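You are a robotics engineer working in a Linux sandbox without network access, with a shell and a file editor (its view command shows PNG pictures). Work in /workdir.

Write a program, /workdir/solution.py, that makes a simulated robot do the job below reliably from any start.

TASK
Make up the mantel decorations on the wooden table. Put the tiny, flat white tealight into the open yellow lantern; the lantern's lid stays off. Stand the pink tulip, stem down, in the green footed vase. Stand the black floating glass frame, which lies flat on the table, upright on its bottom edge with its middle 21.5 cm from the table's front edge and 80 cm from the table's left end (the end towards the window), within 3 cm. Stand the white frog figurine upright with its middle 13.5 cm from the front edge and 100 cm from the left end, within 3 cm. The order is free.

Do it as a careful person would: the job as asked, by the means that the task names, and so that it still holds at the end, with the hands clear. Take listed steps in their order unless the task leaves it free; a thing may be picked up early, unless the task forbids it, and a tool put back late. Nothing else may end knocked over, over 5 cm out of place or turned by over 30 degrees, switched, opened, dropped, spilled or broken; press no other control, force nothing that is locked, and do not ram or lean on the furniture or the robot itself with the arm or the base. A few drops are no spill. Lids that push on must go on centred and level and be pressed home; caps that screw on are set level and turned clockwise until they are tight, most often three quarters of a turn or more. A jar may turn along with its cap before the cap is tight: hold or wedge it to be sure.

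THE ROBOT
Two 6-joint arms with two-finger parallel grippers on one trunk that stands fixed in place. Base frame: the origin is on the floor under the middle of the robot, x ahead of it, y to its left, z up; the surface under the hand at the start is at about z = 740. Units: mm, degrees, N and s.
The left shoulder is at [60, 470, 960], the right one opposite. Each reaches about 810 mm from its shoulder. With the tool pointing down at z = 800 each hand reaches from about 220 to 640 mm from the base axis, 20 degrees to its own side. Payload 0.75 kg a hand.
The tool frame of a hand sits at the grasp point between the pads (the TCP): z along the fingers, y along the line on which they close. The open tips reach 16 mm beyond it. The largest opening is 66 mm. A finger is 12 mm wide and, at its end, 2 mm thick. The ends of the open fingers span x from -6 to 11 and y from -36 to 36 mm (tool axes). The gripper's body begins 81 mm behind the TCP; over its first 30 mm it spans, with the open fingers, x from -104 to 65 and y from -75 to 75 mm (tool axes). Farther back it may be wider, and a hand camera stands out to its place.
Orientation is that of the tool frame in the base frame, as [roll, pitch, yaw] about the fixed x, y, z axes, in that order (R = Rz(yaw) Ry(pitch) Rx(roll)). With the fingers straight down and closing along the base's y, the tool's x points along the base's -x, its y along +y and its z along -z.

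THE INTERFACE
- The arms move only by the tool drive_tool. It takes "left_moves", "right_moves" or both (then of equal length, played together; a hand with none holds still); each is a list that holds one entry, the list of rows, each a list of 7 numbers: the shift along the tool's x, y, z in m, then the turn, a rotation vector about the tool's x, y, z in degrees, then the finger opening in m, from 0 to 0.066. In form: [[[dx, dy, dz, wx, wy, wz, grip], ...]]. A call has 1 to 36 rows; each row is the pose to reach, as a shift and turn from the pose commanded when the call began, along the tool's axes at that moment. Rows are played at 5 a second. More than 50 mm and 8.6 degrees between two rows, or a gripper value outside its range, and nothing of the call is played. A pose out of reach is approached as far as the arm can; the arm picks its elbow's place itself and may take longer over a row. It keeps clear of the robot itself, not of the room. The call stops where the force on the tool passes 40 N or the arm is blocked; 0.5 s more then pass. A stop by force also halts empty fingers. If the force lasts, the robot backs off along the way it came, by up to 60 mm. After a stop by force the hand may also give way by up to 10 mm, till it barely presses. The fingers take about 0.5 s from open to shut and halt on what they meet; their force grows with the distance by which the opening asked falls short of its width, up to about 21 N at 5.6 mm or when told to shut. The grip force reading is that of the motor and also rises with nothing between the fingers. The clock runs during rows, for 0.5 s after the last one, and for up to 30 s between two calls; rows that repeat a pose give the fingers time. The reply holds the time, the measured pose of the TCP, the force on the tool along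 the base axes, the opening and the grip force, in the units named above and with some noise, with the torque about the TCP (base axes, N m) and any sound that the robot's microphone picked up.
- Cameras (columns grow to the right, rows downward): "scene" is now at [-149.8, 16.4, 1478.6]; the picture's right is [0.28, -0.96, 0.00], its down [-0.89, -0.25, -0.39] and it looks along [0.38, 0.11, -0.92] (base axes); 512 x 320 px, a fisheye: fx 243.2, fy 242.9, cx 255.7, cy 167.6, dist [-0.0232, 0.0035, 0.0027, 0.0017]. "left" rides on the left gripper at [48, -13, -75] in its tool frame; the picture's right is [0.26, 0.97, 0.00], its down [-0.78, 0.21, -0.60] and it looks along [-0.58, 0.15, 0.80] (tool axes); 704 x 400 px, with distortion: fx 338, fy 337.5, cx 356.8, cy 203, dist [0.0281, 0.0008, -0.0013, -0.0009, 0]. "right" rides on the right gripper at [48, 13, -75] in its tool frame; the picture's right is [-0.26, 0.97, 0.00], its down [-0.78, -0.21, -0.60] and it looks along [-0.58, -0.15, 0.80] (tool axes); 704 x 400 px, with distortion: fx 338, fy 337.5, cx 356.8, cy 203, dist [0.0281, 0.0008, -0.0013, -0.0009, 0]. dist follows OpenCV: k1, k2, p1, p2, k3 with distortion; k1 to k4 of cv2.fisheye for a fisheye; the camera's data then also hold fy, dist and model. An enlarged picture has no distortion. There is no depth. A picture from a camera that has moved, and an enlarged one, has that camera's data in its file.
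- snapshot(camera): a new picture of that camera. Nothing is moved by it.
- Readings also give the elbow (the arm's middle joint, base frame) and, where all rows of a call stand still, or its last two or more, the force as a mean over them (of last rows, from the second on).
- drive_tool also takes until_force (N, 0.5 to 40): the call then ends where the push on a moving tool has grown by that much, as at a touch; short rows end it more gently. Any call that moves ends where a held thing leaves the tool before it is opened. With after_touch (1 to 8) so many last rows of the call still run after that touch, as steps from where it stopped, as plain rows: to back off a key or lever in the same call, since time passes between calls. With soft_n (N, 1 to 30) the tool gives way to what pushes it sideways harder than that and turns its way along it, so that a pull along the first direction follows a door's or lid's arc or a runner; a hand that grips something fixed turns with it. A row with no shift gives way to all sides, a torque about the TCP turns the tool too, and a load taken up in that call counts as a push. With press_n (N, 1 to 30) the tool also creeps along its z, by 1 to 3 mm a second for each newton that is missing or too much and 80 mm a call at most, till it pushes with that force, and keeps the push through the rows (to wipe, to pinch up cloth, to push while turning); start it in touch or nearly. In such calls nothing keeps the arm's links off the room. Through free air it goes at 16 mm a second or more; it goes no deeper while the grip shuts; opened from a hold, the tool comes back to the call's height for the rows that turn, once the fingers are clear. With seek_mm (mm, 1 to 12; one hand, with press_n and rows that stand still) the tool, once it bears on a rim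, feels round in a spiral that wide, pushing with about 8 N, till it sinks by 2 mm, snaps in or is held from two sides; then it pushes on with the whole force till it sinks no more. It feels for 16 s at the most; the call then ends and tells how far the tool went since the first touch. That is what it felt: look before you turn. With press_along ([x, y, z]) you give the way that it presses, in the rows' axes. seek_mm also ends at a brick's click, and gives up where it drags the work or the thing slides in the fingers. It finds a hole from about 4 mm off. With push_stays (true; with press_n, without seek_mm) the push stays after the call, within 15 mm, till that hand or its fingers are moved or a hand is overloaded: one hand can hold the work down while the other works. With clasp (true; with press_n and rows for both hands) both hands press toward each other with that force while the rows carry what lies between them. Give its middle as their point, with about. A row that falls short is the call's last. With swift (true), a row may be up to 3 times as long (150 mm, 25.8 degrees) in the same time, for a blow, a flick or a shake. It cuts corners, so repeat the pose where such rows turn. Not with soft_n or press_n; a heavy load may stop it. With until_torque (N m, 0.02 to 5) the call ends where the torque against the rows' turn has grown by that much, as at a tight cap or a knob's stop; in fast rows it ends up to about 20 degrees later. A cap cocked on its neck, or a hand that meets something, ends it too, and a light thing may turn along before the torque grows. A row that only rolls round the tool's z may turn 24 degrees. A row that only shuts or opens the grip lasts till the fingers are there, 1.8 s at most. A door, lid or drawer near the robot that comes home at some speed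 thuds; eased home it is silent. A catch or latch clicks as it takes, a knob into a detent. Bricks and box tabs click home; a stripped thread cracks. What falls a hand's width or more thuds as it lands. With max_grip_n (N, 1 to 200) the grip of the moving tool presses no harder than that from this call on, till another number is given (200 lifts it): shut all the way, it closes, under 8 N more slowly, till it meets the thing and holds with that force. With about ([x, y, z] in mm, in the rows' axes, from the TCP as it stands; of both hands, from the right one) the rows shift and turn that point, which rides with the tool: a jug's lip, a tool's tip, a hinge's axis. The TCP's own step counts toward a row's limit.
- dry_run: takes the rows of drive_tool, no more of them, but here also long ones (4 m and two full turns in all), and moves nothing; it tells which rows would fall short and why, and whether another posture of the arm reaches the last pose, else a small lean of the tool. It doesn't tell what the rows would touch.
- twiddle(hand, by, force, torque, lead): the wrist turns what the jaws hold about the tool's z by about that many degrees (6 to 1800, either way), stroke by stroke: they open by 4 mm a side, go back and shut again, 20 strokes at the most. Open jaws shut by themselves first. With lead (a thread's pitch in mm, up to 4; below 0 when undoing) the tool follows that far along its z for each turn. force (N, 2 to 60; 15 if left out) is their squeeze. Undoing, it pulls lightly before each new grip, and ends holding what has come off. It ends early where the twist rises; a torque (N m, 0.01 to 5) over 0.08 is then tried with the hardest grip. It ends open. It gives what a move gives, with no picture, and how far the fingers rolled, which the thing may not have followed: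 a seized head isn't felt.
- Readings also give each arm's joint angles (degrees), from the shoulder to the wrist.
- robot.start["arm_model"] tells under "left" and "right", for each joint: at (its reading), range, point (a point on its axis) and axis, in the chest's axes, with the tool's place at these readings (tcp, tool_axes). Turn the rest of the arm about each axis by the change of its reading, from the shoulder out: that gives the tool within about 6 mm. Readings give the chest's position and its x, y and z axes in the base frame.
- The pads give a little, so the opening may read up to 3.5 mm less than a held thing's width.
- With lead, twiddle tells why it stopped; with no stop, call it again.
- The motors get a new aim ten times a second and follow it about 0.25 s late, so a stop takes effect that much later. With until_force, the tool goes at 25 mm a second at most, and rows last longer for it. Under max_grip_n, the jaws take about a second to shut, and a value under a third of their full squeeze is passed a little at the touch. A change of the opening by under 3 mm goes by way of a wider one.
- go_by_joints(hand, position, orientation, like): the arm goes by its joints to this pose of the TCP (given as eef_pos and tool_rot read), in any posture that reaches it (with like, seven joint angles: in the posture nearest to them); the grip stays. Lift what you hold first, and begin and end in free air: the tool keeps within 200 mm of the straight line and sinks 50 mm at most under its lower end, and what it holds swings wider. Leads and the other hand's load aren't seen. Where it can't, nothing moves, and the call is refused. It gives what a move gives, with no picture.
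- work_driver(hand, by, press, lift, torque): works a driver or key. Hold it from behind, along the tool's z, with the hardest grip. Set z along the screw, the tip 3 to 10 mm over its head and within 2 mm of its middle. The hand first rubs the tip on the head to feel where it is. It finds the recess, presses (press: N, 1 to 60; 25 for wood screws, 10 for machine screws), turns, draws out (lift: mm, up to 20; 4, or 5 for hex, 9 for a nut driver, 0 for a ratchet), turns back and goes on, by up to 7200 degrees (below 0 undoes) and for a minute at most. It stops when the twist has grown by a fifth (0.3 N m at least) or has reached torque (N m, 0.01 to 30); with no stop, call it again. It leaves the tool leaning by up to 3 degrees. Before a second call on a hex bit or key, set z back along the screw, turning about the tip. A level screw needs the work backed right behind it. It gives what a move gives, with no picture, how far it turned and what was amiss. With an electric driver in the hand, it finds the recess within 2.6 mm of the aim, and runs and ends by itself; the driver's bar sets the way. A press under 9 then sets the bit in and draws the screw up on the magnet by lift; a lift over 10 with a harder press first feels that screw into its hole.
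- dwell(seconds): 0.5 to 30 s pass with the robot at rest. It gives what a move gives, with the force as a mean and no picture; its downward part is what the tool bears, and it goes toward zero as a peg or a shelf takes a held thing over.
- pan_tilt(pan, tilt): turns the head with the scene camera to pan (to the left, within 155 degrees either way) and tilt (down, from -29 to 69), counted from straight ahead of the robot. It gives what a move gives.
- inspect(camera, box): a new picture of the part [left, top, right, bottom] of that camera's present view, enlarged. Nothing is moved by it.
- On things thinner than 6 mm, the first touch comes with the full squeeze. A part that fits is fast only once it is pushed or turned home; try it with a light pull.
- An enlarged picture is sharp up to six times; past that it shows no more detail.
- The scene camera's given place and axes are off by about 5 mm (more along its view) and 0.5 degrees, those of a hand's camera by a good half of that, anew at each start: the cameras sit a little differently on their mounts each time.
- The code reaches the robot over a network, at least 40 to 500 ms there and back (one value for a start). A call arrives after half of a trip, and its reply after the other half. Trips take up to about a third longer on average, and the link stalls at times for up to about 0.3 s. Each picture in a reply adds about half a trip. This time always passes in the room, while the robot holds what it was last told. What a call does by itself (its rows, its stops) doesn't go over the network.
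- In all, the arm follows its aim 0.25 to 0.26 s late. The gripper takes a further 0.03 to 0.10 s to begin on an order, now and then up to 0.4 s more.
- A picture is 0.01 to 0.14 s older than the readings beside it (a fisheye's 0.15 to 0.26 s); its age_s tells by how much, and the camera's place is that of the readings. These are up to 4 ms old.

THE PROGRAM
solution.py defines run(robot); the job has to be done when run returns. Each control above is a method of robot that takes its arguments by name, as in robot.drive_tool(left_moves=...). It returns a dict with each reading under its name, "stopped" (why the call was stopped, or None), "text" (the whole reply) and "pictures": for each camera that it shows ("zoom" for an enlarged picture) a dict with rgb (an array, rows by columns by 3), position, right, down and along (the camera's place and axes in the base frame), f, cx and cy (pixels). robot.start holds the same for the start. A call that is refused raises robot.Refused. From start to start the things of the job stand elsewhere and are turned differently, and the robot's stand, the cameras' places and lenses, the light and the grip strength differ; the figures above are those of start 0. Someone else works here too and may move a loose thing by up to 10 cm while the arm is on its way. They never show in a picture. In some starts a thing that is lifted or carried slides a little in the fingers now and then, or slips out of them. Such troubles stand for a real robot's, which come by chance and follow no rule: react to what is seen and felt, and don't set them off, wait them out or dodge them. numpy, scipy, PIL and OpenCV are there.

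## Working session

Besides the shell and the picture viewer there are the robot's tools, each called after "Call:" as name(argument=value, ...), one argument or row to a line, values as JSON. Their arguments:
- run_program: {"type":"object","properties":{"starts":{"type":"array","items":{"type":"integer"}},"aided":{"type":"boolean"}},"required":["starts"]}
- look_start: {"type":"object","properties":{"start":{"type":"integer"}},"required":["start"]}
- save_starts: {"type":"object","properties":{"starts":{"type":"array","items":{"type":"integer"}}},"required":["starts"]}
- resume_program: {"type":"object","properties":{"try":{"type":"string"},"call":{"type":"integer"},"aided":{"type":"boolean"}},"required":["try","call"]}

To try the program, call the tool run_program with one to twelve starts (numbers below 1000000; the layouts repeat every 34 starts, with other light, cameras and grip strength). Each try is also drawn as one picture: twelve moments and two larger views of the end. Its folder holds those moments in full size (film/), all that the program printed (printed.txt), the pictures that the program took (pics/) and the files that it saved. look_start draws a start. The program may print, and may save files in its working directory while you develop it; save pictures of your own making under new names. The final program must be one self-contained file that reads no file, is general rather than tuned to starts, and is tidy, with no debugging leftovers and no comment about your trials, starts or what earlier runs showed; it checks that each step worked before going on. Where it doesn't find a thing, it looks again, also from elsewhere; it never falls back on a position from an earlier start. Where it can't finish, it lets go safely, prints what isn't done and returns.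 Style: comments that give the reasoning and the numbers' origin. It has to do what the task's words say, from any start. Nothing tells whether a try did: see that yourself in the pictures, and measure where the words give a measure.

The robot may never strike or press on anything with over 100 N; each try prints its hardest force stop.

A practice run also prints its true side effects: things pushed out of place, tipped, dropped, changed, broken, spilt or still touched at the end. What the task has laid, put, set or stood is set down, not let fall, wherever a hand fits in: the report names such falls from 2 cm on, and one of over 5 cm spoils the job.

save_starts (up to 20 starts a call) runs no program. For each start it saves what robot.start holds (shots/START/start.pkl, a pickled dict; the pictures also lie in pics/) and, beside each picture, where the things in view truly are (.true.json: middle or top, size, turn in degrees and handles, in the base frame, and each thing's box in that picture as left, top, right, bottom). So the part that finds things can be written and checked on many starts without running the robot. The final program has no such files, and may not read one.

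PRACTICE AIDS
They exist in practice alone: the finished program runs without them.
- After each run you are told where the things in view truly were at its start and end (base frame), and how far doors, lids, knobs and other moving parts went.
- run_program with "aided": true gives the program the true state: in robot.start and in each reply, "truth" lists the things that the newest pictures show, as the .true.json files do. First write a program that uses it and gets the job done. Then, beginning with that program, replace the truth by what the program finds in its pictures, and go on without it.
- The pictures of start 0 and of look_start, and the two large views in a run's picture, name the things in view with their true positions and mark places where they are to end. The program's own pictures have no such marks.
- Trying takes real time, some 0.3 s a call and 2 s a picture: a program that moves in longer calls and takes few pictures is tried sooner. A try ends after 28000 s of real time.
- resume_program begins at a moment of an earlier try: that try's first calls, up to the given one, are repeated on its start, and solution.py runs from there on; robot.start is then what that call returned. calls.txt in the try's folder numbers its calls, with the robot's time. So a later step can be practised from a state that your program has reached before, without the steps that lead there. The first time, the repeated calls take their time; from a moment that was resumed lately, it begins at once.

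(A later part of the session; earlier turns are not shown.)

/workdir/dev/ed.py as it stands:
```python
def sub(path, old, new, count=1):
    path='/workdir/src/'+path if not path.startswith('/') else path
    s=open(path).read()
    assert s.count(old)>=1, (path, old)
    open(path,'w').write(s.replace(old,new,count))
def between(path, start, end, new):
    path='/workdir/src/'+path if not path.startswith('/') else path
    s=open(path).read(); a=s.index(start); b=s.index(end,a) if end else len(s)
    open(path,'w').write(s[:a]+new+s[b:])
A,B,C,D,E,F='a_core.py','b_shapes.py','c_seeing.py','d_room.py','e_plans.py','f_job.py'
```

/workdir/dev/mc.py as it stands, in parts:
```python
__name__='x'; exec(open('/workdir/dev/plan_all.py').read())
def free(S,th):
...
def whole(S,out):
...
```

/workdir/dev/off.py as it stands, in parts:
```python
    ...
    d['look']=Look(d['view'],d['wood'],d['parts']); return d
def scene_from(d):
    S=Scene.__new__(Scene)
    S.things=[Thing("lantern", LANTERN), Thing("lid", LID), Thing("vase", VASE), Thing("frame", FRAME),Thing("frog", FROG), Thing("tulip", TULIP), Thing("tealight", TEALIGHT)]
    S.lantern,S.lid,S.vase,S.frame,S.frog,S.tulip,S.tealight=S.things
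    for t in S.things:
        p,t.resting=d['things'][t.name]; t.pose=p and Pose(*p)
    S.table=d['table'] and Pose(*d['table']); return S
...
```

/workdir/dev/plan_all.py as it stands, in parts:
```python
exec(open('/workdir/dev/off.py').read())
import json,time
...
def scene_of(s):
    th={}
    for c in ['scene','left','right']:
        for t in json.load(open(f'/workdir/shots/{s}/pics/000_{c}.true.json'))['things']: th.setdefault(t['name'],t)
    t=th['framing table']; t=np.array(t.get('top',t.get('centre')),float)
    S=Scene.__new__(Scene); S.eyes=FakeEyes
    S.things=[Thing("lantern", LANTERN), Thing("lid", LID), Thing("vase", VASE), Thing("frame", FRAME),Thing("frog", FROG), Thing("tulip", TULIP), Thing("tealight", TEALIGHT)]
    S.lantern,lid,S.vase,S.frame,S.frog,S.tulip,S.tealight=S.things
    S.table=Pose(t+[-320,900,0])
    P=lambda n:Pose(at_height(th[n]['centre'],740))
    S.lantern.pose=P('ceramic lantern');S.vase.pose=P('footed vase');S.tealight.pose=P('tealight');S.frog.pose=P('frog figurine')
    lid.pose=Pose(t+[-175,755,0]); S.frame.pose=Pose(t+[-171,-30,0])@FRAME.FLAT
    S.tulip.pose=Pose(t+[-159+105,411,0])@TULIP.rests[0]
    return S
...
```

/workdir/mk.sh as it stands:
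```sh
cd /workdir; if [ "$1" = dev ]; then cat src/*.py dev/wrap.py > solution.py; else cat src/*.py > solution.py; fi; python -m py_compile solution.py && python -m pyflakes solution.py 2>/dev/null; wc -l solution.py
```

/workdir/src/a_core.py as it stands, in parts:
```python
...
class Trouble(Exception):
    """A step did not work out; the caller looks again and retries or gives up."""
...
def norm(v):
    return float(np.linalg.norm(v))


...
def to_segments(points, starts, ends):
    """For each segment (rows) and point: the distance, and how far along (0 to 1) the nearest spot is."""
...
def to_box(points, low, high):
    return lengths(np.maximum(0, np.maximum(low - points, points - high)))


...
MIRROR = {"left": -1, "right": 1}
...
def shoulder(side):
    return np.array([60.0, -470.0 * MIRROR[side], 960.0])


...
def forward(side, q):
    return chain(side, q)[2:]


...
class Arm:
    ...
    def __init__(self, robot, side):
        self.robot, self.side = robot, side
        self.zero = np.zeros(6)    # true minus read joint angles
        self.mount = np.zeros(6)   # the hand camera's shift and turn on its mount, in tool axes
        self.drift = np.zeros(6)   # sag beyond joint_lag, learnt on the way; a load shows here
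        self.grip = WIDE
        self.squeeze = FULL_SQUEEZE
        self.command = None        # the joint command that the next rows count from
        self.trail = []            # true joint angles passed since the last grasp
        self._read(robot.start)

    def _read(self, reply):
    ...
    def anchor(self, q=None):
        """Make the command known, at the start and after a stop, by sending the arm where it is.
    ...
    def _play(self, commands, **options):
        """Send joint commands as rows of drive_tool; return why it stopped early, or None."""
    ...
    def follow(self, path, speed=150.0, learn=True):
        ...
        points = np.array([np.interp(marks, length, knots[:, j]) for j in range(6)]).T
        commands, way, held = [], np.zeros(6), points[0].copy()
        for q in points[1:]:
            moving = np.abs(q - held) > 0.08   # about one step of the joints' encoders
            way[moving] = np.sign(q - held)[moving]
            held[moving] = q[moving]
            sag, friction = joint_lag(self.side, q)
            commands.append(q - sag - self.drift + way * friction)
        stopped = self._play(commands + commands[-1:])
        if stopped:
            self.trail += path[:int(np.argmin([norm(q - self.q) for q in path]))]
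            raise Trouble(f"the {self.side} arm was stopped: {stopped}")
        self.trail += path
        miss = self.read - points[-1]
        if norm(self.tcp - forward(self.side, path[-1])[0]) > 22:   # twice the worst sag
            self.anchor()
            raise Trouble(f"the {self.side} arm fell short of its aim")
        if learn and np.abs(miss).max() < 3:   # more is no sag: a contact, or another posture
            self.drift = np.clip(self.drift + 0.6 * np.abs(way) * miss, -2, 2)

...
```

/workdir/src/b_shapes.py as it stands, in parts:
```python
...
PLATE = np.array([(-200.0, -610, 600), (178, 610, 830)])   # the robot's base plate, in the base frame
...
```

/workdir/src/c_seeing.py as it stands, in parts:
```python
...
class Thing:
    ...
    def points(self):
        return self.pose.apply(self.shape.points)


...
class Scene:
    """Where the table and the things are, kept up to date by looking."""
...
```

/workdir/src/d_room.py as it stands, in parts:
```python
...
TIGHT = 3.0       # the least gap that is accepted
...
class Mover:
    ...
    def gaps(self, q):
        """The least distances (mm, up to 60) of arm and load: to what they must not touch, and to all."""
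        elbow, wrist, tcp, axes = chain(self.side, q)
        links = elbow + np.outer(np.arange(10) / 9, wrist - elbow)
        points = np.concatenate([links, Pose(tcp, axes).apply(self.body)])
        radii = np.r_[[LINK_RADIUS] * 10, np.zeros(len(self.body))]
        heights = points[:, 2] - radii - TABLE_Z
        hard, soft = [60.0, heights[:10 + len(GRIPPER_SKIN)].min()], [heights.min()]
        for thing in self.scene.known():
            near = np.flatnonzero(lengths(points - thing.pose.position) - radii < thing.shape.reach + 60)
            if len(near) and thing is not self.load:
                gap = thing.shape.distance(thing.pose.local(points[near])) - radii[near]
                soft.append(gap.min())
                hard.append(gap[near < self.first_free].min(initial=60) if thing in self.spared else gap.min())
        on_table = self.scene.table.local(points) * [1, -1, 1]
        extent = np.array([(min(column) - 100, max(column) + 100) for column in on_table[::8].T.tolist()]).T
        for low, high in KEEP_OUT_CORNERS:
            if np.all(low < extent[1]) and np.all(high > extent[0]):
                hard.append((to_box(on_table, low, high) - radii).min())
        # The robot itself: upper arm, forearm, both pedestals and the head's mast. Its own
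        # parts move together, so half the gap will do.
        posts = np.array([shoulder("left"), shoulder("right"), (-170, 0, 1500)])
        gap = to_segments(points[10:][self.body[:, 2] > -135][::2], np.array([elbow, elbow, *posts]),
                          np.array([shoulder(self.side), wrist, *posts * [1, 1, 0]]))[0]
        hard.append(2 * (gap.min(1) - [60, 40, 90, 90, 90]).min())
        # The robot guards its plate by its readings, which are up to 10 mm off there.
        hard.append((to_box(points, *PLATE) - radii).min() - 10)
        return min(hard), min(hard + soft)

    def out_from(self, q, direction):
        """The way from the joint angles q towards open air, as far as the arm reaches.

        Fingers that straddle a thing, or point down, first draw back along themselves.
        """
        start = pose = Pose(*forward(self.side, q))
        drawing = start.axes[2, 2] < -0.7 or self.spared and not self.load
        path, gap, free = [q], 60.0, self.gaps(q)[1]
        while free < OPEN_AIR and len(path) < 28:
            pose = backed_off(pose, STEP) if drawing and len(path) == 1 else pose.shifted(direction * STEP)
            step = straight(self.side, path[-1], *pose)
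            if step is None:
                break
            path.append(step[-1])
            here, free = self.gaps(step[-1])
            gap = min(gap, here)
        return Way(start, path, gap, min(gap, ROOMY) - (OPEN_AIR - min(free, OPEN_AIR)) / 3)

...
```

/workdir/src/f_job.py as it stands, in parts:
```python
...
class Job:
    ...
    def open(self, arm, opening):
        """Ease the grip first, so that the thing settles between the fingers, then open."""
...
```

```bash
cd /workdir && cat > /tmp/e.py <<'E'
exec(open('/workdir/dev/ed.py').read())
sub(A,'''        self.trail = []            # true joint angles passed since the last grasp
''','''        self.trail = []            # true joint angles passed since the last grasp
        self.balks = []            # and those at which the arm was stopped or held back
''')
between(A,'''        stopped = self._play(commands + commands[-1:])''','''        if learn and''','''        stopped = self._play(commands + commands[-1:])
        if stopped or norm(self.tcp - forward(self.side, path[-1])[0]) > 22:   # twice the worst sag
            self.trail += path[:int(np.argmin([norm(q - self.q) for q in path]))]
            self.balks.append(self.q)
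            if not stopped:
                self.anchor()
            raise Trouble(f"the {self.side} arm " + (f"was stopped: {stopped}" if stopped else "fell short of its aim"))
        self.trail += path
        miss = self.read - points[-1]
''')
between(D,'''        # The robot itself: upper arm''','''    def out_from''','''        # The robot itself: upper arm, forearm, both pedestals and the head's mast. Its own parts
        # move together, so half the gap will do. It guards the pedestals up to a radius of 114 mm
        # (says dry_run) and its plate, both by its readings, which are up to 10 mm off there.
        posts = np.array([shoulder("left"), shoulder("right"), (-170, 0, 1500)])
        gap = to_segments(points[10:][self.body[:, 2] > -135][::2], np.array([elbow, elbow, *posts]),
                          np.array([shoulder(self.side), wrist, *posts * [1, 1, 0]]))[0]
        hard.append(2 * (gap.min(1) - [60, 40, 122, 122, 90]).min())
        hard.append((to_box(points, *PLATE) - radii).min() - 10)
        # Up to 35 degrees from where the arm has balked it counts as tight, so that a retry differs.
        wary = [TIGHT + 1 + 0.4 * np.abs(q - balk).max() for balk in self.scene.arms[self.side].balks]
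        return min(hard + wary), min(hard + soft)

''')
sub('/workdir/dev/plan_all.py','S.eyes=FakeEyes','S.eyes=FakeEyes; S.arms=fake_arms()')
sub('/workdir/dev/off.py','def scene_from(d):\n    S=Scene.__new__(Scene)','''def fake_arms():
    from types import SimpleNamespace as NS
    return {k:NS(balks=[]) for k in MIRROR}
def scene_from(d):
    S=Scene.__new__(Scene); S.arms=fake_arms()''')
E
python /tmp/e.py && cat > dev/all34.py <<'E'
import sys
a=sys.argv[1:]; sys.argv=sys.argv[:1]
exec(open('/workdir/dev/mc.py').read())
for s in (range(int(a[0]),int(a[1])) if a[0]!='-' else map(int,a[1:])):
    S=scene_of(s); out=[f'L{s}']; t=time.time()
    try: whole(S,out)
    except Trouble as e: out.append('TROUBLE '+str(e)[:30])
    print(*out,'(%.0fs)'%(time.time()-t),flush=True)
E
(python dev/all34.py 0 17 > /tmp/a1.txt 2>&1 &) ; python dev/all34.py 17 34 > /tmp/a2.txt 2>&1; sleep 20; cat /tmp/a1.txt /tmp/a2.txt
```

```text
L0 teal 15 tulip 13 frame 18/11 t0 frog 18/14 t0 (11s)
L1 teal 15 tulip 13 frame 18/16 t0 frog 18/13 t0 (13s)
L2 teal 18 tulip stem7 18 frame 18/14 t20 frog 18/13 t0 (13s)
L3 teal 15 tulip stem7 18 frame 18/16 t0 frog 18/13 t0 (11s)
L4 teal 15 tulip stem7 18 frame 18/14 t20 frog 18/13 t0 (13s)
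L5 teal 15 tulip 13 frame 18/16 t10 frog 18/14 t0 (7s)
L6 teal 18 tulip 12 frame 18/15 t10 frog 18/14 t0 (6s)
L7 teal 18 tulip 13 frame 18/15 t10 frog 18/13 t0 (4s)
L8 teal 15 tulip 9 frame 18/15 t10 frog 18/13 t0 (6s)
L9 teal 15 tulip 13 frame 18/14 t20 frog 18/13 t0 (6s)
L10 teal 18 tulip stem7 18 frame 18/16 t0 frog 18/14 t0 (11s)
L11 teal 18 tulip 13 frame 18/15 t20 frog 18/13 t0 (9s)
L12 teal 15 tulip 13 frame 18/15 t20 frog 18/14 t0 (11s)
L13 teal 18 tulip 13 frame 18/16 t0 frog 18/13 t0 (8s)
L14 teal 18 tulip 13 frame 18/16 t0 frog 18/13 t0 (5s)
L15 teal 18 tulip 13 frame 18/15 t10 frog 18/13 t0 (6s)
L16 teal 18 tulip stem11 18 frame 18/11 t0 frog 18/14 t0 (14s)
L17 teal 15 tulip 13 frame 18/16 t0 frog 18/13 t0 (9s)
L18 teal 18 tulip 13 frame 18/16 t0 frog 18/13 t0 (8s)
L19 teal 14 tulip 13 frame 18/12 t0 frog 18/13 t0 (12s)
L20 teal 10 tulip 13 frame 18/16 t10 frog 18/13 t0 (9s)
L21 teal 18 tulip 9 frame 18/15 t10 frog 18/13 t0 (6s)
L22 teal 18 tulip 13 frame 18/16 t0 frog 18/14 t0 (16s)
L23 teal 18 tulip 13 frame 18/14 t20 frog 18/13 t0 (12s)
L24 teal 18 tulip 13 frame 18/16 t0 frog 18/14 t0 (11s)
L25 teal 18 tulip 13 frame 18/16 t0 frog 18/14 t0 (4s)
L26 teal 18 tulip stem7 18 frame 18/10 t0 frog 18/13 t0 (11s)
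L27 teal 15 tulip 13 frame 18/14 t20 frog 18/13 t0 (7s)
L28 teal 18 tulip 13 frame 18/16 t0 frog 18/13 t0 (10s)
L29 teal 15 tulip 13 frame 18/15 t10 frog 18/13 t0 (8s)
L30 teal 15 tulip stem7 18 frame 18/16 t0 frog 18/13 t0 (13s)
L31 teal 15 tulip 13 frame 18/14 t0 frog 18/14 t0 (7s)
L32 teal 18 tulip stem7 18 frame 18/16 t0 frog 18/13 t0 (13s)
L33 teal 15 tulip 13 frame 18/16 t0 frog 18/13 t0 (15s)
```

```bash
cd /workdir && sh mk.sh dev
```

```text
2272 solution.py
```

Call:
run_program(
  starts=[122,129,130,131,132,133,135,136,148,150],
  aided=true,
)

```text
start 122: the program ran to its end; ended at 443 s after 221 calls; force stops 0; side effects: none; picture: runs/037_start122/film.png
truly, at the start (base frame, mm): tealight middle [263.0, 467.0, 748.0], turned 125.0 degrees; ceramic lantern middle [317.0, 171.0, 848.0], turned 104.0 degrees; silk tulip middle [366.0, 309.0, 751.0], turned -90.0 degrees; footed vase middle [394.0, 467.0, 828.0], turned 137.0 degrees; floating frame middle [354.0, -130.0, 755.0], turned 90.0 degrees; framing table top [525.0, -100.0, 740.0], turned -90.0 degrees; frog figurine middle [306.0, -419.0, 790.0], turned -90.0 degrees; top rail middle [580.0, -350.0, 957.0], turned 78.0 degrees; glazed beach photo middle [580.0, -350.0, 853.0], turned 78.0 degrees; flameless candle middle [530.0, 320.0, 791.0], turned -90.0 degrees
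truly, at the end (base frame, mm): tealight middle [315.0, 172.0, 753.0], turned 35.0 degrees; ceramic lantern middle [317.0, 171.0, 848.0], turned 104.0 degrees; silk tulip middle [389.0, 482.0, 892.0], turned -145.0 degrees; footed vase middle [394.0, 467.0, 828.0], turned 137.0 degrees; floating frame middle [417.0, -1.0, 854.0], turned 91.0 degrees; frog figurine middle [337.0, -202.0, 790.0], turned -88.0 degrees
truly, parts that move: green candle key slides from 0 (shut) to 2 (open) mm: -0 at the start, -0 to -0 on the way, -0 at the end; minute hand turns from 0 (shut) to 360 (open) degrees: 0 at the start, 0 to 0 on the way, 0 at the end; second hand turns from 0 (shut) to 360 (open) degrees: -0 at the start, -0 to -0 on the way, -0 at the end; hour hand turns from 0 (shut) to 360 (open) degrees: -0 at the start, -0 to -0 on the way, -0 at the end; cream candle key slides from 0 (shut) to 2 (open) mm: -0 at the start, -0 to -0 on the way, -0 at the end; right framing table drawer slides from 0 (shut) to 685 (open) mm: 0 at the start, 0 to 0 on the way, 0 at the end
All four decorations are in place.

start 129: the program ran to its end; ended at 518 s after 214 calls; force stops 0; side effects: none; picture: runs/037_start129/film.png
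truly, at the start (base frame, mm): tealight middle [321.0, 231.0, 748.0], turned 75.0 degrees; ceramic lantern middle [428.0, 167.0, 848.0], turned -90.0 degrees; silk tulip middle [466.0, 309.0, 751.0], turned -90.0 degrees; footed vase middle [439.0, 471.0, 828.0], turned 165.0 degrees; floating frame middle [454.0, -130.0, 755.0], turned 90.0 degrees; framing table top [625.0, -100.0, 740.0], turned -90.0 degrees; frog figurine middle [485.0, -313.0, 790.0], turned -90.0 degrees; glazed poppy photo middle [453.0, -130.0, 756.0], turned 90.0 degrees; floating frame pane middle [453.0, -130.0, 754.0], turned 90.0 degrees
truly, at the end (base frame, mm): tealight middle [427.0, 166.0, 753.0], turned -75.0 degrees; ceramic lantern middle [428.0, 167.0, 848.0], turned -90.0 degrees; silk tulip middle [456.0, 462.0, 891.0], turned -134.0 degrees; footed vase middle [439.0, 471.0, 828.0], turned 165.0 degrees; floating frame middle [519.0, 2.0, 854.0], turned 90.0 degrees; framing table top [625.0, -100.0, 740.0], turned -90.0 degrees; frog figurine middle [438.0, -201.0, 790.0], turned -90.0 degrees
truly, parts that move: green candle key slides from 0 (shut) to 2 (open) mm: -0 at the start, -0 to -0 on the way, -0 at the end; minute hand turns from 0 (shut) to 360 (open) degrees: 0 at the start, 0 to 0 on the way, 0 at the end; second hand turns from 0 (shut) to 360 (open) degrees: -0 at the start, -0 to -0 on the way, -0 at the end; hour hand turns from 0 (shut) to 360 (open) degrees: -0 at the start, -0 to -0 on the way, -0 at the end; cream candle key slides from 0 (shut) to 2 (open) mm: -0 at the start, -0 to -0 on the way, -0 at the end; left framing table drawer slides from 0 (shut) to 685 (open) mm: 0 at the start, 0 to 0 on the way, 0 at the end; right framing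 table drawer slides from 0 (shut) to 685 (open) mm: 0 at the start, 0 to 0 on the way, 0 at the end
All four decorations are in place.

start 130: the program ran to its end; ended at 504 s after 217 calls; force stops 0; side effects: none; picture: runs/037_start130/film.png
truly, at the start (base frame, mm): tealight middle [298.0, 402.0, 748.0], turned 88.0 degrees; ceramic lantern middle [411.0, 183.0, 848.0], turned 116.0 degrees; silk tulip middle [416.0, 309.0, 751.0], turned -90.0 degrees; footed vase middle [419.0, 464.0, 828.0], turned 82.0 degrees; floating frame middle [404.0, -130.0, 755.0], turned 90.0 degrees; framing table top [575.0, -100.0, 740.0], turned -90.0 degrees; frog figurine middle [515.0, -293.0, 790.0], turned -90.0 degrees; top rail middle [630.0, -350.0, 957.0], turned 78.0 degrees
truly, at the end (base frame, mm): tealight middle [413.0, 184.0, 753.0], turned 148.0 degrees; ceramic lantern middle [411.0, 183.0, 848.0], turned 116.0 degrees; silk tulip middle [436.0, 456.0, 892.0], turned -126.0 degrees; footed vase middle [419.0, 464.0, 828.0], turned 82.0 degrees; floating frame middle [464.0, -5.0, 854.0], turned 88.0 degrees; frog figurine middle [385.0, -205.0, 790.0], turned -91.0 degrees
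truly, parts that move: green candle key slides from 0 (shut) to 2 (open) mm: -0 at the start, -0 to -0 on the way, -0 at the end; minute hand turns from 0 (shut) to 360 (open) degrees: 0 at the start, 0 to 0 on the way, 0 at the end; left framing table drawer slides from 0 (shut) to 685 (open) mm: 0 at the start, 0 to 0 on the way, 0 at the end; cream candle key slides from 0 (shut) to 2 (open) mm: -0 at the start, -0 to -0 on the way, -0 at the end; second hand turns from 0 (shut) to 360 (open) degrees: -0 at the start, -0 to -0 on the way, -0 at the end; hour hand turns from 0 (shut) to 360 (open) degrees: -0 at the start, -0 to -0 on the way, -0 at the end; right framing table drawer slides from 0 (shut) to 685 (open) mm: 0 at the start, 0 to 0 on the way, 0 at the end
All four decorations are in place.

start 131: the program ran to its end; ended at 531 s after 253 calls; force stops 0; side effects: none; picture: runs/037_start131/film.png
truly, at the start (base frame, mm): tealight middle [415.0, 317.0, 748.0], turned -172.0 degrees; ceramic lantern middle [467.0, 122.0, 848.0], turned 98.0 degrees; silk tulip middle [466.0, 259.0, 751.0], turned -90.0 degrees; footed vase middle [359.0, 423.0, 828.0], turned -175.0 degrees; floating frame middle [454.0, -180.0, 755.0], turned 90.0 degrees; framing table top [625.0, -150.0, 740.0], turned -90.0 degrees; frog figurine middle [370.0, -401.0, 790.0], turned -90.0 degrees; glazed poppy photo middle [453.0, -180.0, 756.0], turned 90.0 degrees; floating frame pane middle [453.0, -180.0, 754.0], turned 90.0 degrees
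truly, at the end (base frame, mm): tealight middle [470.0, 123.0, 753.0], turned 68.0 degrees; ceramic lantern middle [467.0, 122.0, 848.0], turned 98.0 degrees; silk tulip middle [357.0, 446.0, 898.0], turned -154.0 degrees; footed vase middle [359.0, 423.0, 828.0], turned -175.0 degrees; floating frame middle [515.0, -55.0, 854.0], turned 89.0 degrees; framing table top [625.0, -150.0, 740.0], turned -90.0 degrees; frog figurine middle [437.0, -253.0, 790.0], turned -81.0 degrees
truly, parts that move: green candle key slides from 0 (shut) to 2 (open) mm: -0 at the start, -0 to -0 on the way, -0 at the end; minute hand turns from 0 (shut) to 360 (open) degrees: 0 at the start, 0 to 0 on the way, 0 at the end; hour hand turns from 0 (shut) to 360 (open) degrees: -0 at the start, -0 to -0 on the way, -0 at the end; left framing table drawer slides from 0 (shut) to 685 (open) mm: 0 at the start, 0 to 0 on the way, 0 at the end; cream candle key slides from 0 (shut) to 2 (open) mm: -0 at the start, -0 to -0 on the way, -0 at the end; second hand turns from 0 (shut) to 360 (open) degrees: -0 at the start, -0 to -0 on the way, -0 at the end; right framing table drawer slides from 0 (shut) to 685 (open) mm: 0 at the start, 0 to 0 on the way, 0 at the end
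Putting the frog at its place: the frog has tipped over.
All four decorations are in place.

start 132: the program ran to its end; ended at 567 s after 252 calls; force stops 0; side effects: none; picture: runs/037_start132/film.png
truly, at the start (base frame, mm): tealight middle [301.0, 192.0, 748.0], turned 20.0 degrees; ceramic lantern middle [420.0, 150.0, 848.0], turned -90.0 degrees; silk tulip middle [366.0, 259.0, 751.0], turned -90.0 degrees; footed vase middle [396.0, 433.0, 828.0], turned -34.0 degrees; floating frame middle [354.0, -180.0, 755.0], turned 90.0 degrees; framing table top [525.0, -150.0, 740.0], turned -90.0 degrees; frog figurine middle [321.0, -509.0, 790.0], turned -90.0 degrees; glazed poppy photo middle [353.0, -180.0, 756.0], turned 90.0 degrees; floating frame pane middle [353.0, -180.0, 754.0], turned 90.0 degrees; top rail middle [457.0, -180.0, 755.0], turned 90.0 degrees
truly, at the end (base frame, mm): tealight middle [420.0, 151.0, 753.0], turned -55.0 degrees; ceramic lantern middle [420.0, 150.0, 848.0], turned -90.0 degrees; silk tulip middle [394.0, 449.0, 892.0], turned -155.0 degrees; footed vase middle [396.0, 433.0, 828.0], turned -34.0 degrees; floating frame middle [422.0, -53.0, 854.0], turned 90.0 degrees; frog figurine middle [337.0, -252.0, 790.0], turned -90.0 degrees; lantern lid middle [350.0, 600.0, 790.0], turned -90.0 degrees
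truly, parts that move: cream candle key slides from 0 (shut) to 2 (open) mm: -0 at the start, -0 to -0 on the way, -0 at the end; minute hand turns from 0 (shut) to 360 (open) degrees: 0 at the start, 0 to 0 on the way, 0 at the end; hour hand turns from 0 (shut) to 360 (open) degrees: -0 at the start, -0 to -0 on the way, -0 at the end; green candle key slides from 0 (shut) to 2 (open) mm: -0 at the start, -0 to -0 on the way, -0 at the end; walnut frame easel leg turns from 0 (shut) to 32 (open) degrees: -0 at the start, -0 to -0 on the way, -0 at the end; second hand turns from 0 (shut) to 360 (open) degrees: -0 at the start, -0 to -0 on the way, -0 at the end; winding key turns from 0 (shut) to 360 (open) degrees: 0 at the start, 0 to 0 on the way, 0 at the end; right framing table drawer slides from 0 (shut) to 685 (open) mm: 0 at the start, 0 to 0 on the way, 0 at the end
All four decorations are in place.

start 133: the program ran to its end; ended at 437 s after 225 calls; force stops 0; side effects: none; picture: runs/037_start133/film.png
truly, at the start (base frame, mm): tealight middle [415.0, 365.0, 748.0], turned -93.0 degrees; ceramic lantern middle [369.0, 191.0, 848.0], turned 7.0 degrees; silk tulip middle [416.0, 309.0, 751.0], turned -90.0 degrees; footed vase middle [410.0, 460.0, 828.0], turned -92.0 degrees; floating frame middle [404.0, -130.0, 755.0], turned 90.0 degrees; framing table top [575.0, -100.0, 740.0], turned -90.0 degrees; frog figurine middle [311.0, -293.0, 790.0], turned -90.0 degrees; top rail middle [630.0, -350.0, 957.0], turned 78.0 degrees
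truly, at the end (base frame, mm): tealight middle [350.0, 201.0, 753.0], turned 48.0 degrees; ceramic lantern middle [369.0, 191.0, 848.0], turned 7.0 degrees; silk tulip middle [455.0, 452.0, 892.0], turned -156.0 degrees; footed vase middle [457.0, 436.0, 828.0], turned -92.0 degrees; floating frame middle [468.0, 2.0, 854.0], turned 90.0 degrees; frog figurine middle [389.0, -200.0, 790.0], turned -90.0 degrees
truly, parts that move: green candle key slides from 0 (shut) to 2 (open) mm: -0 at the start, -0 to -0 on the way, -0 at the end; left framing table drawer slides from 0 (shut) to 685 (open) mm: 0 at the start, 0 to 0 on the way, 0 at the end; cream candle key slides from 0 (shut) to 2 (open) mm: -0 at the start, -0 to -0 on the way, -0 at the end; right framing table drawer slides from 0 (shut) to 685 (open) mm: 0 at the start, 0 to 0 on the way, 0 at the end
All four decorations are in place.

start 135: the program ran to its end; ended at 449 s after 221 calls; force stops 0; side effects: none; picture: runs/037_start135/film.png
truly, at the start (base frame, mm): tealight middle [310.0, 229.0, 748.0], turned 150.0 degrees; ceramic lantern middle [423.0, 181.0, 848.0], turned 162.0 degrees; silk tulip middle [416.0, 309.0, 751.0], turned -90.0 degrees; footed vase middle [328.0, 459.0, 828.0], turned -72.0 degrees; floating frame middle [404.0, -130.0, 755.0], turned 90.0 degrees; framing table top [575.0, -100.0, 740.0], turned -90.0 degrees; frog figurine middle [370.0, -399.0, 790.0], turned -90.0 degrees; glazed poppy photo middle [403.0, -130.0, 756.0], turned 90.0 degrees; floating frame pane middle [403.0, -130.0, 754.0], turned 90.0 degrees
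truly, at the end (base frame, mm): tealight middle [422.0, 179.0, 753.0], turned 179.0 degrees; ceramic lantern middle [423.0, 181.0, 848.0], turned 162.0 degrees; silk tulip middle [321.0, 474.0, 892.0], turned -137.0 degrees; footed vase middle [328.0, 459.0, 828.0], turned -72.0 degrees; floating frame middle [466.0, -4.0, 854.0], turned 90.0 degrees; framing table top [575.0, -100.0, 740.0], turned -90.0 degrees; frog figurine middle [389.0, -204.0, 790.0], turned -88.0 degrees
truly, parts that move: green candle key slides from 0 (shut) to 2 (open) mm: -0 at the start, -0 to -0 on the way, -0 at the end; minute hand turns from 0 (shut) to 360 (open) degrees: 0 at the start, 0 to 0 on the way, 0 at the end; second hand turns from 0 (shut) to 360 (open) degrees: -0 at the start, -0 to -0 on the way, -0 at the end; cream candle key slides from 0 (shut) to 2 (open) mm: -0 at the start, -0 to -0 on the way, -0 at the end; left framing table drawer slides from 0 (shut) to 685 (open) mm: 0 at the start, 0 to 0 on the way, 0 at the end; right framing table drawer slides from 0 (shut) to 685 (open) mm: 0 at the start, 0 to 0 on the way, 0 at the end
All four decorations are in place.

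start 136: the program ran to its end; ended at 459 s after 231 calls; force stops 0; side effects: none; picture: runs/037_start136/film.png
truly, at the start (base frame, mm): tealight middle [350.0, 417.0, 748.0], turned -89.0 degrees; ceramic lantern middle [393.0, 147.0, 848.0], turned 119.0 degrees; silk tulip middle [416.0, 259.0, 751.0], turned -90.0 degrees; footed vase middle [462.0, 419.0, 828.0], turned 161.0 degrees; floating frame middle [404.0, -180.0, 755.0], turned 90.0 degrees; framing table top [575.0, -150.0, 740.0], turned -90.0 degrees; frog figurine middle [375.0, -340.0, 790.0], turned -90.0 degrees; glazed poppy photo middle [403.0, -180.0, 756.0], turned 90.0 degrees; floating frame pane middle [403.0, -180.0, 754.0], turned 90.0 degrees
truly, at the end (base frame, mm): tealight middle [390.0, 147.0, 753.0], turned -179.0 degrees; ceramic lantern middle [393.0, 147.0, 848.0], turned 119.0 degrees; silk tulip middle [450.0, 403.0, 895.0], turned -14.0 degrees; footed vase middle [462.0, 419.0, 828.0], turned 161.0 degrees; floating frame middle [461.0, -50.0, 854.0], turned 88.0 degrees; frog figurine middle [387.0, -252.0, 790.0], turned -91.0 degrees
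truly, parts that move: green candle key slides from 0 (shut) to 2 (open) mm: -0 at the start, -0 to -0 on the way, -0 at the end; cream candle key slides from 0 (shut) to 2 (open) mm: -0 at the start, -0 to -0 on the way, -0 at the end; minute hand turns from 0 (shut) to 360 (open) degrees: 0 at the start, 0 to 0 on the way, 0 at the end; hour hand turns from 0 (shut) to 360 (open) degrees: -0 at the start, -0 to -0 on the way, -0 at the end; second hand turns from 0 (shut) to 360 (open) degrees: -0 at the start, -0 to -0 on the way, -0 at the end; left framing table drawer slides from 0 (shut) to 685 (open) mm: 0 at the start, 0 to 0 on the way, 0 at the end; right framing table drawer slides from 0 (shut) to 685 (open) mm: 0 at the start, 0 to 0 on the way, 0 at the end
All four decorations are in place.

start 148: the program ran to its end; ended at 459 s after 234 calls; force stops 0; side effects: none; picture: runs/037_start148/film.png
truly, at the start (base frame, mm): tealight middle [375.0, 281.0, 748.0], turned -158.0 degrees; ceramic lantern middle [479.0, 219.0, 848.0], turned -88.0 degrees; silk tulip middle [416.0, 359.0, 751.0], turned -90.0 degrees; footed vase middle [373.0, 510.0, 828.0], turned 14.0 degrees; floating frame middle [404.0, -80.0, 755.0], turned 90.0 degrees; framing table top [575.0, -50.0, 740.0], turned -90.0 degrees; frog figurine middle [439.0, -291.0, 790.0], turned -90.0 degrees; glazed poppy photo middle [403.0, -80.0, 756.0], turned 90.0 degrees; floating frame pane middle [403.0, -80.0, 754.0], turned 90.0 degrees; top rail middle [507.0, -80.0, 755.0], turned 90.0 degrees
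truly, at the end (base frame, mm): tealight middle [479.0, 220.0, 753.0], turned -123.0 degrees; ceramic lantern middle [479.0, 219.0, 848.0], turned -88.0 degrees; silk tulip middle [367.0, 533.0, 898.0], turned -146.0 degrees; footed vase middle [373.0, 510.0, 828.0], turned 14.0 degrees; floating frame middle [469.0, 48.0, 854.0], turned 91.0 degrees; framing table top [575.0, -50.0, 740.0], turned -90.0 degrees; frog figurine middle [385.0, -154.0, 790.0], turned -91.0 degrees
truly, parts that move: green candle key slides from 0 (shut) to 2 (open) mm: -0 at the start, -0 to -0 on the way, -0 at the end; cream candle key slides from 0 (shut) to 2 (open) mm: -0 at the start, -0 to -0 on the way, -0 at the end; left framing table drawer slides from 0 (shut) to 685 (open) mm: 0 at the start, 0 to 0 on the way, 0 at the end; right framing table drawer slides from 0 (shut) to 685 (open) mm: 0 at the start, 0 to 0 on the way, 0 at the end
All four decorations are in place.

start 150: the program ran to its end; ended at 430 s after 218 calls; force stops 0; side effects: none; picture: runs/037_start150/film.png
truly, at the start (base frame, mm): tealight middle [286.0, 186.0, 748.0], turned 56.0 degrees; ceramic lantern middle [451.0, 139.0, 848.0], turned 69.0 degrees; silk tulip middle [416.0, 259.0, 751.0], turned -90.0 degrees; footed vase middle [305.0, 417.0, 828.0], turned 95.0 degrees; floating frame middle [404.0, -180.0, 755.0], turned 90.0 degrees; framing table top [575.0, -150.0, 740.0], turned -90.0 degrees; frog figurine middle [413.0, -470.0, 790.0], turned -90.0 degrees; glazed poppy photo middle [403.0, -180.0, 756.0], turned 90.0 degrees; floating frame pane middle [403.0, -180.0, 754.0], turned 90.0 degrees
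truly, at the end (base frame, mm): tealight middle [452.0, 141.0, 753.0], turned 71.0 degrees; ceramic lantern middle [451.0, 139.0, 848.0], turned 69.0 degrees; silk tulip middle [317.0, 402.0, 892.0], turned -159.0 degrees; footed vase middle [305.0, 417.0, 828.0], turned 95.0 degrees; floating frame middle [467.0, -52.0, 854.0], turned 89.0 degrees; framing table top [575.0, -150.0, 740.0], turned -90.0 degrees; frog figurine middle [389.0, -252.0, 790.0], turned -90.0 degrees
truly, parts that move: cream candle key slides from 0 (shut) to 2 (open) mm: -0 at the start, -0 to -0 on the way, -0 at the end; minute hand turns from 0 (shut) to 360 (open) degrees: 0 at the start, 0 to 0 on the way, 0 at the end; second hand turns from 0 (shut) to 360 (open) degrees: -0 at the start, -0 to -0 on the way, -0 at the end; hour hand turns from 0 (shut) to 360 (open) degrees: -0 at the start, -0 to -0 on the way, -0 at the end; green candle key slides from 0 (shut) to 2 (open) mm: -0 at the start, -0 to -0 on the way, -0 at the end; left framing table drawer slides from 0 (shut) to 685 (open) mm: 0 at the start, 0 to 0 on the way, 0 at the end; right framing table drawer slides from 0 (shut) to 685 (open) mm: 0 at the start, 0 to 0 on the way, 0 at the end
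All four decorations are in place.
```

```bash
cd /workdir; cut -c1-200 runs/037_start133/log.txt | sed -n 8,50p; grep -h "follow miss\|SOUND\|STOPPED\|TROUBLE" runs/037_*/log.txt | cut -c1-170 | head -50
```

```text
  138 #61     upd tealight seen err [-4.6  3.6] moved 0 yaw 0
  138 #61  tealight_done  -> False (0s)
  179 #64       truth footed vase [410.0, 460.0, 828.0] -> [457.0, 436.0, 828.0] yaw -92.0 tilt 0
  180 #68        upd vase seen err [-5.6  3.8] moved 54 yaw 0
  180 #68    come_in tealight gap 18 tilt 30 n13 q[23, 42, 92, -11, 74, -17] miss [  7.8  -6.8 187.8] F [-13.1   6.1  -1.4] -> False (6s)
  190 #76        upd vase seen err [-4.7  5.7] moved 2 yaw 0
  197 #82        upd vase hidden err [-4.7  5.7] moved 0 yaw 0
  202 #84    come_in tealight gap 13 tilt 30 n13 q[31, 25, 132, -74, 27, -51] miss [ 2.8 -1.   0.6] F [-7.3  3.5  6.9] -> True (25s)
  203 #85   take  -> left w 36.3 grasp [-3.7 -3.  20. ] (80s)
  208 #86      held tealight in tool [ 1.7  5.  15.2] tilt 0 w 36.3 z 966
  216 #87      held tealight in tool [-4.7 -1.6 17.8] tilt 4 w 36.3 z 1014
  222 #94   come_in lantern gap 16 tilt 30 n4 q[37, 32, 66, 11, 110, 23] miss [2.5 2.8 0.8] F [ 19.3 -14.6   1.9] -> True (16s)
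  223 #95   SOUND heard: thud
  223 #95      truth tealight [366.0, 194.0, 953.0] -> [350.0, 201.0, 753.0] yaw 48.0 tilt 0
  227 #98  put_tealight  -> None (121s)
  236 #102   look_down  -> True (10s)
  236 #102  tealight_done  -> True (12s)
  236 #102  tulip_done  -> False (0s)
  236 #104      upd vase seen err [-5.3  5.7] moved 1 yaw 0
  236 #106       upd vase seen err [-4.8  5.8] moved 1 yaw 0
  267 #122    come_in tulip gap 14 tilt 21 n10 q[25, 36, 100, -31, 32, 50] miss [-1.4 -0.7  0.7] F [-14.    4.6   9.5] -> True (27s)
  268 #123       truth silk tulip [416.0, 309.0, 751.0] -> [416.0, 315.0, 756.0] yaw -95.0 tilt 90
  268 #123   take  -> left w 14.6 grasp [-1.2 -1.6  6.8] (51s)
  279 #126      held tulip in tool [ 98.1  -2.4 -25. ] tilt 88 w 13.9 z 921
  288 #128      held tulip in tool [107.5   0.7 -20.3] tilt 1 w 14.0 z 1191
  288 #132     held_tulip was [ 452.2  443.3 1086.9] true [[458.0, 439.0, 1082.0], 1] -> mid [ 451.   441.5 1086.9] tilt 2 (6s)
  288 #132    look_at_tulip  -> True (9s)
  292 #139     held_tulip was [ 454.9  439.8 1074. ] true [[461.0, 436.0, 1070.0], 0] -> mid [ 453.5  438.8 1074. ] tilt 1 (6s)
  292 #139    look_at_tulip  -> True (9s)
  300 #142   come_in vase gap 18 tilt 108 n13 q[-26, 27, 124, 101, 104, -150] miss [ 0.4 -0.2  4.5] F [-9.9 -5.6 10.8] -> True (35s)
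  303 #144       truth silk tulip [459.0, 437.0, 899.0] -> [457.0, 439.0, 899.0] yaw -169.0 tilt 2
  305 #146       truth silk tulip [458.0, 440.0, 899.0] -> [455.0, 452.0, 892.0] yaw -157.0 tilt 20
  308 #147   release [[311.0, -293.0, 790.0], 0] -> None (12s)
  308 #147  put_tulip  -> None (143s)
  320 #155  tulip_done  -> True (21s)
  325 #157  frame_done  -> False (6s)
  343 #172    come_in frame gap 18 tilt 0 n5 q[37, 56, 53, 0, 70, -53] miss [-0.2  0.  -1.4] F [5.7 1.4 8.5] -> True (24s)
  344 #173   take  -> right w 16.4 grasp [ -1.  106.8  19. ] (37s)
  357 #175      held frame in tool [  2.2 106.9  17.8] tilt 1 w 16.3 z 962
  365 #182    release [[311.0, -293.0, 790.0], 0] -> None (10s)
  365 #182   set_down  -> None (15s)
  365 #182  put_frame  -> None (81s)
  372 #184  frame_done  -> True (11s)
  206 #83   SOUND heard: thud
  241 #79       follow miss left [-0.1  0.5 -0.8  0.2  0.6 -0. ] F [ 22.4 -19.2   6.4] q [ 39.  36.  48.  -1. 107.  -6.]
  244 #82       follow miss left [ 0.2 -0.4  0.5 -0.1 -0.4 -0.2] F [ 21.  -16.9   4.2] q [ 40.  34.  56.  -1. 100.  -6.]
  250 #85   SOUND heard: thud
  255 #88      follow miss left [ 0.   0.2 -0.3 -0.   0.1 -0. ] F [-19.8  16.5  -9.5] q [ 40.  36.  44.  -1. 110.  -6.]
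  387 #153        follow miss right [-0.1  0.  -0.7  0.1 -0.4 -0.1] F [29.7 13.9 -3.9] q [ 27.  54.  50.  19.  67. -69.]
  395 #160        follow miss right [ 0.1 -0.2  0.4  0.  -0.1 -0.2] F [-23.4 -12.3   1.8] q [ 27.  57.  52.  20.  63. -70.]
  397 #161        follow miss right [ 0.  -0.2 -0.  -0.  -0.2  0. ] F [-23.4 -12.4   4.4] q [ 28.  59.  50.  20.  62. -70.]
  244 #89   SOUND heard: thud
  227 #84       follow miss left [-0.2  0.   0.2  0.1 -0.2  0.2] F [ 18.8 -20.    5.2] q [  44.   37.   46.  -10.   94. -106.]
  233 #90       follow miss left [ 0.   0.1  0.4 -0.3 -0.1  0.2] F [ 21.4 -21.2   5.5] q [  44.   36.   53.  -10.   88. -105.]
  240 #95   SOUND heard: thud
  244 #98      follow miss left [ 0.1 -0.1  0.5 -0.1 -0.5 -0. ] F [-21.4  22.1 -11.6] q [  45.   37.   42.  -10.   98. -107.]
  364 #168        follow miss right [-0.1 -0.  -0.4  0.1  0.3  0.1] F [25.9 12.1 -5.6] q [ 26.  54.  55.  10.  67. -67.]
  408 #188   take TROUBLE the frog has tipped over
  408 #188  put_frog TROUBLE the frog has tipped over
  449 #215        follow miss right [ 0.   0.2 -0.3 -0.   0.3 -0.2] F [-26.1 -10.1   3.7] q [21. 59. 53.  3. 98.  5.]
  450 #216        follow miss right [ 0.  -0.1 -0.3  0.   0.2 -0.1] F [26.7  9.8 -8. ] q [21. 58. 57.  3. 95.  5.]
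  453 #218      follow miss right [-0.1 -0.   0.4  0.  -0.5 -0.1] F [-26.8  -9.9   1.4] q [21. 58. 54.  3. 97.  5.]
  458 #221      follow miss right [ 0.3 -0.2  0.1  0.   0.1  0. ] F [24.7 10.  -4.6] q [ 22.  45.  58.   3. 106.   7.]
  248 #91   SOUND heard: thud
  223 #95   SOUND heard: thud
  216 #89   SOUND heard: thud
  339 #152       follow miss right [-0.9  0.3  0.   0.1 -0.4 -1.1] F [-21.6 -17.4   1.7] q [ 36.  52.  49.   0.  78. -54.]
  344 #158        follow miss right [ 0.1 -0.8  0.9 -0.  -0.6  0. ] F [25.8 18.8 -2.4] q [ 37.  52.  51.  -0.  76. -53.]
  345 #159        follow miss right [ 0.1 -0.1  0.  -0.   0.1  0. ] F [-23.4 -17.   -0.3] q [ 37.  53.  50.  -0.  77. -53.]
  349 #164        follow miss right [-0.1 -0.  -0.3 -0.1  0.1  0.1] F [23.  17.9 -5.8] q [ 37.  56.  51.  -0.  73. -53.]
  221 #93   SOUND heard: thud
  355 #171        follow miss right [ 0.2  0.  -0.1  0.2 -0.1 -0.2] F [20.9 15.  -4.4] q [ 33.  45.  67.   0.  69. -57.]
  234 #102   SOUND heard: thud
  357 #174        follow miss right [ 0.  -0.1  0.3 -0.1 -0.2  0.1] F [25.3 17.3 -4.5] q [ 35.  49.  60.  19.  60. -63.]
  204 #82      follow miss left [-0.1  0.1 -0.3 -0.   0.2  0.1] F [-19.7  17.2 -10. ] q [40. 33. 49. -0. 98. -5.]
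  206 #85       follow miss left [ 0.3  0.1  0.2  0.1 -0.2 -0. ] F [ 22.9 -18.8   7.1] q [40. 33. 52. -0. 95. -5.]
  209 #89       follow miss left [ 0.2 -0.5  0.9 -0.  -0.7 -0.2] F [ 20.7 -17.2   3.8] q [40. 32. 60. -0. 88. -5.]
  214 #93   SOUND heard: thud
```

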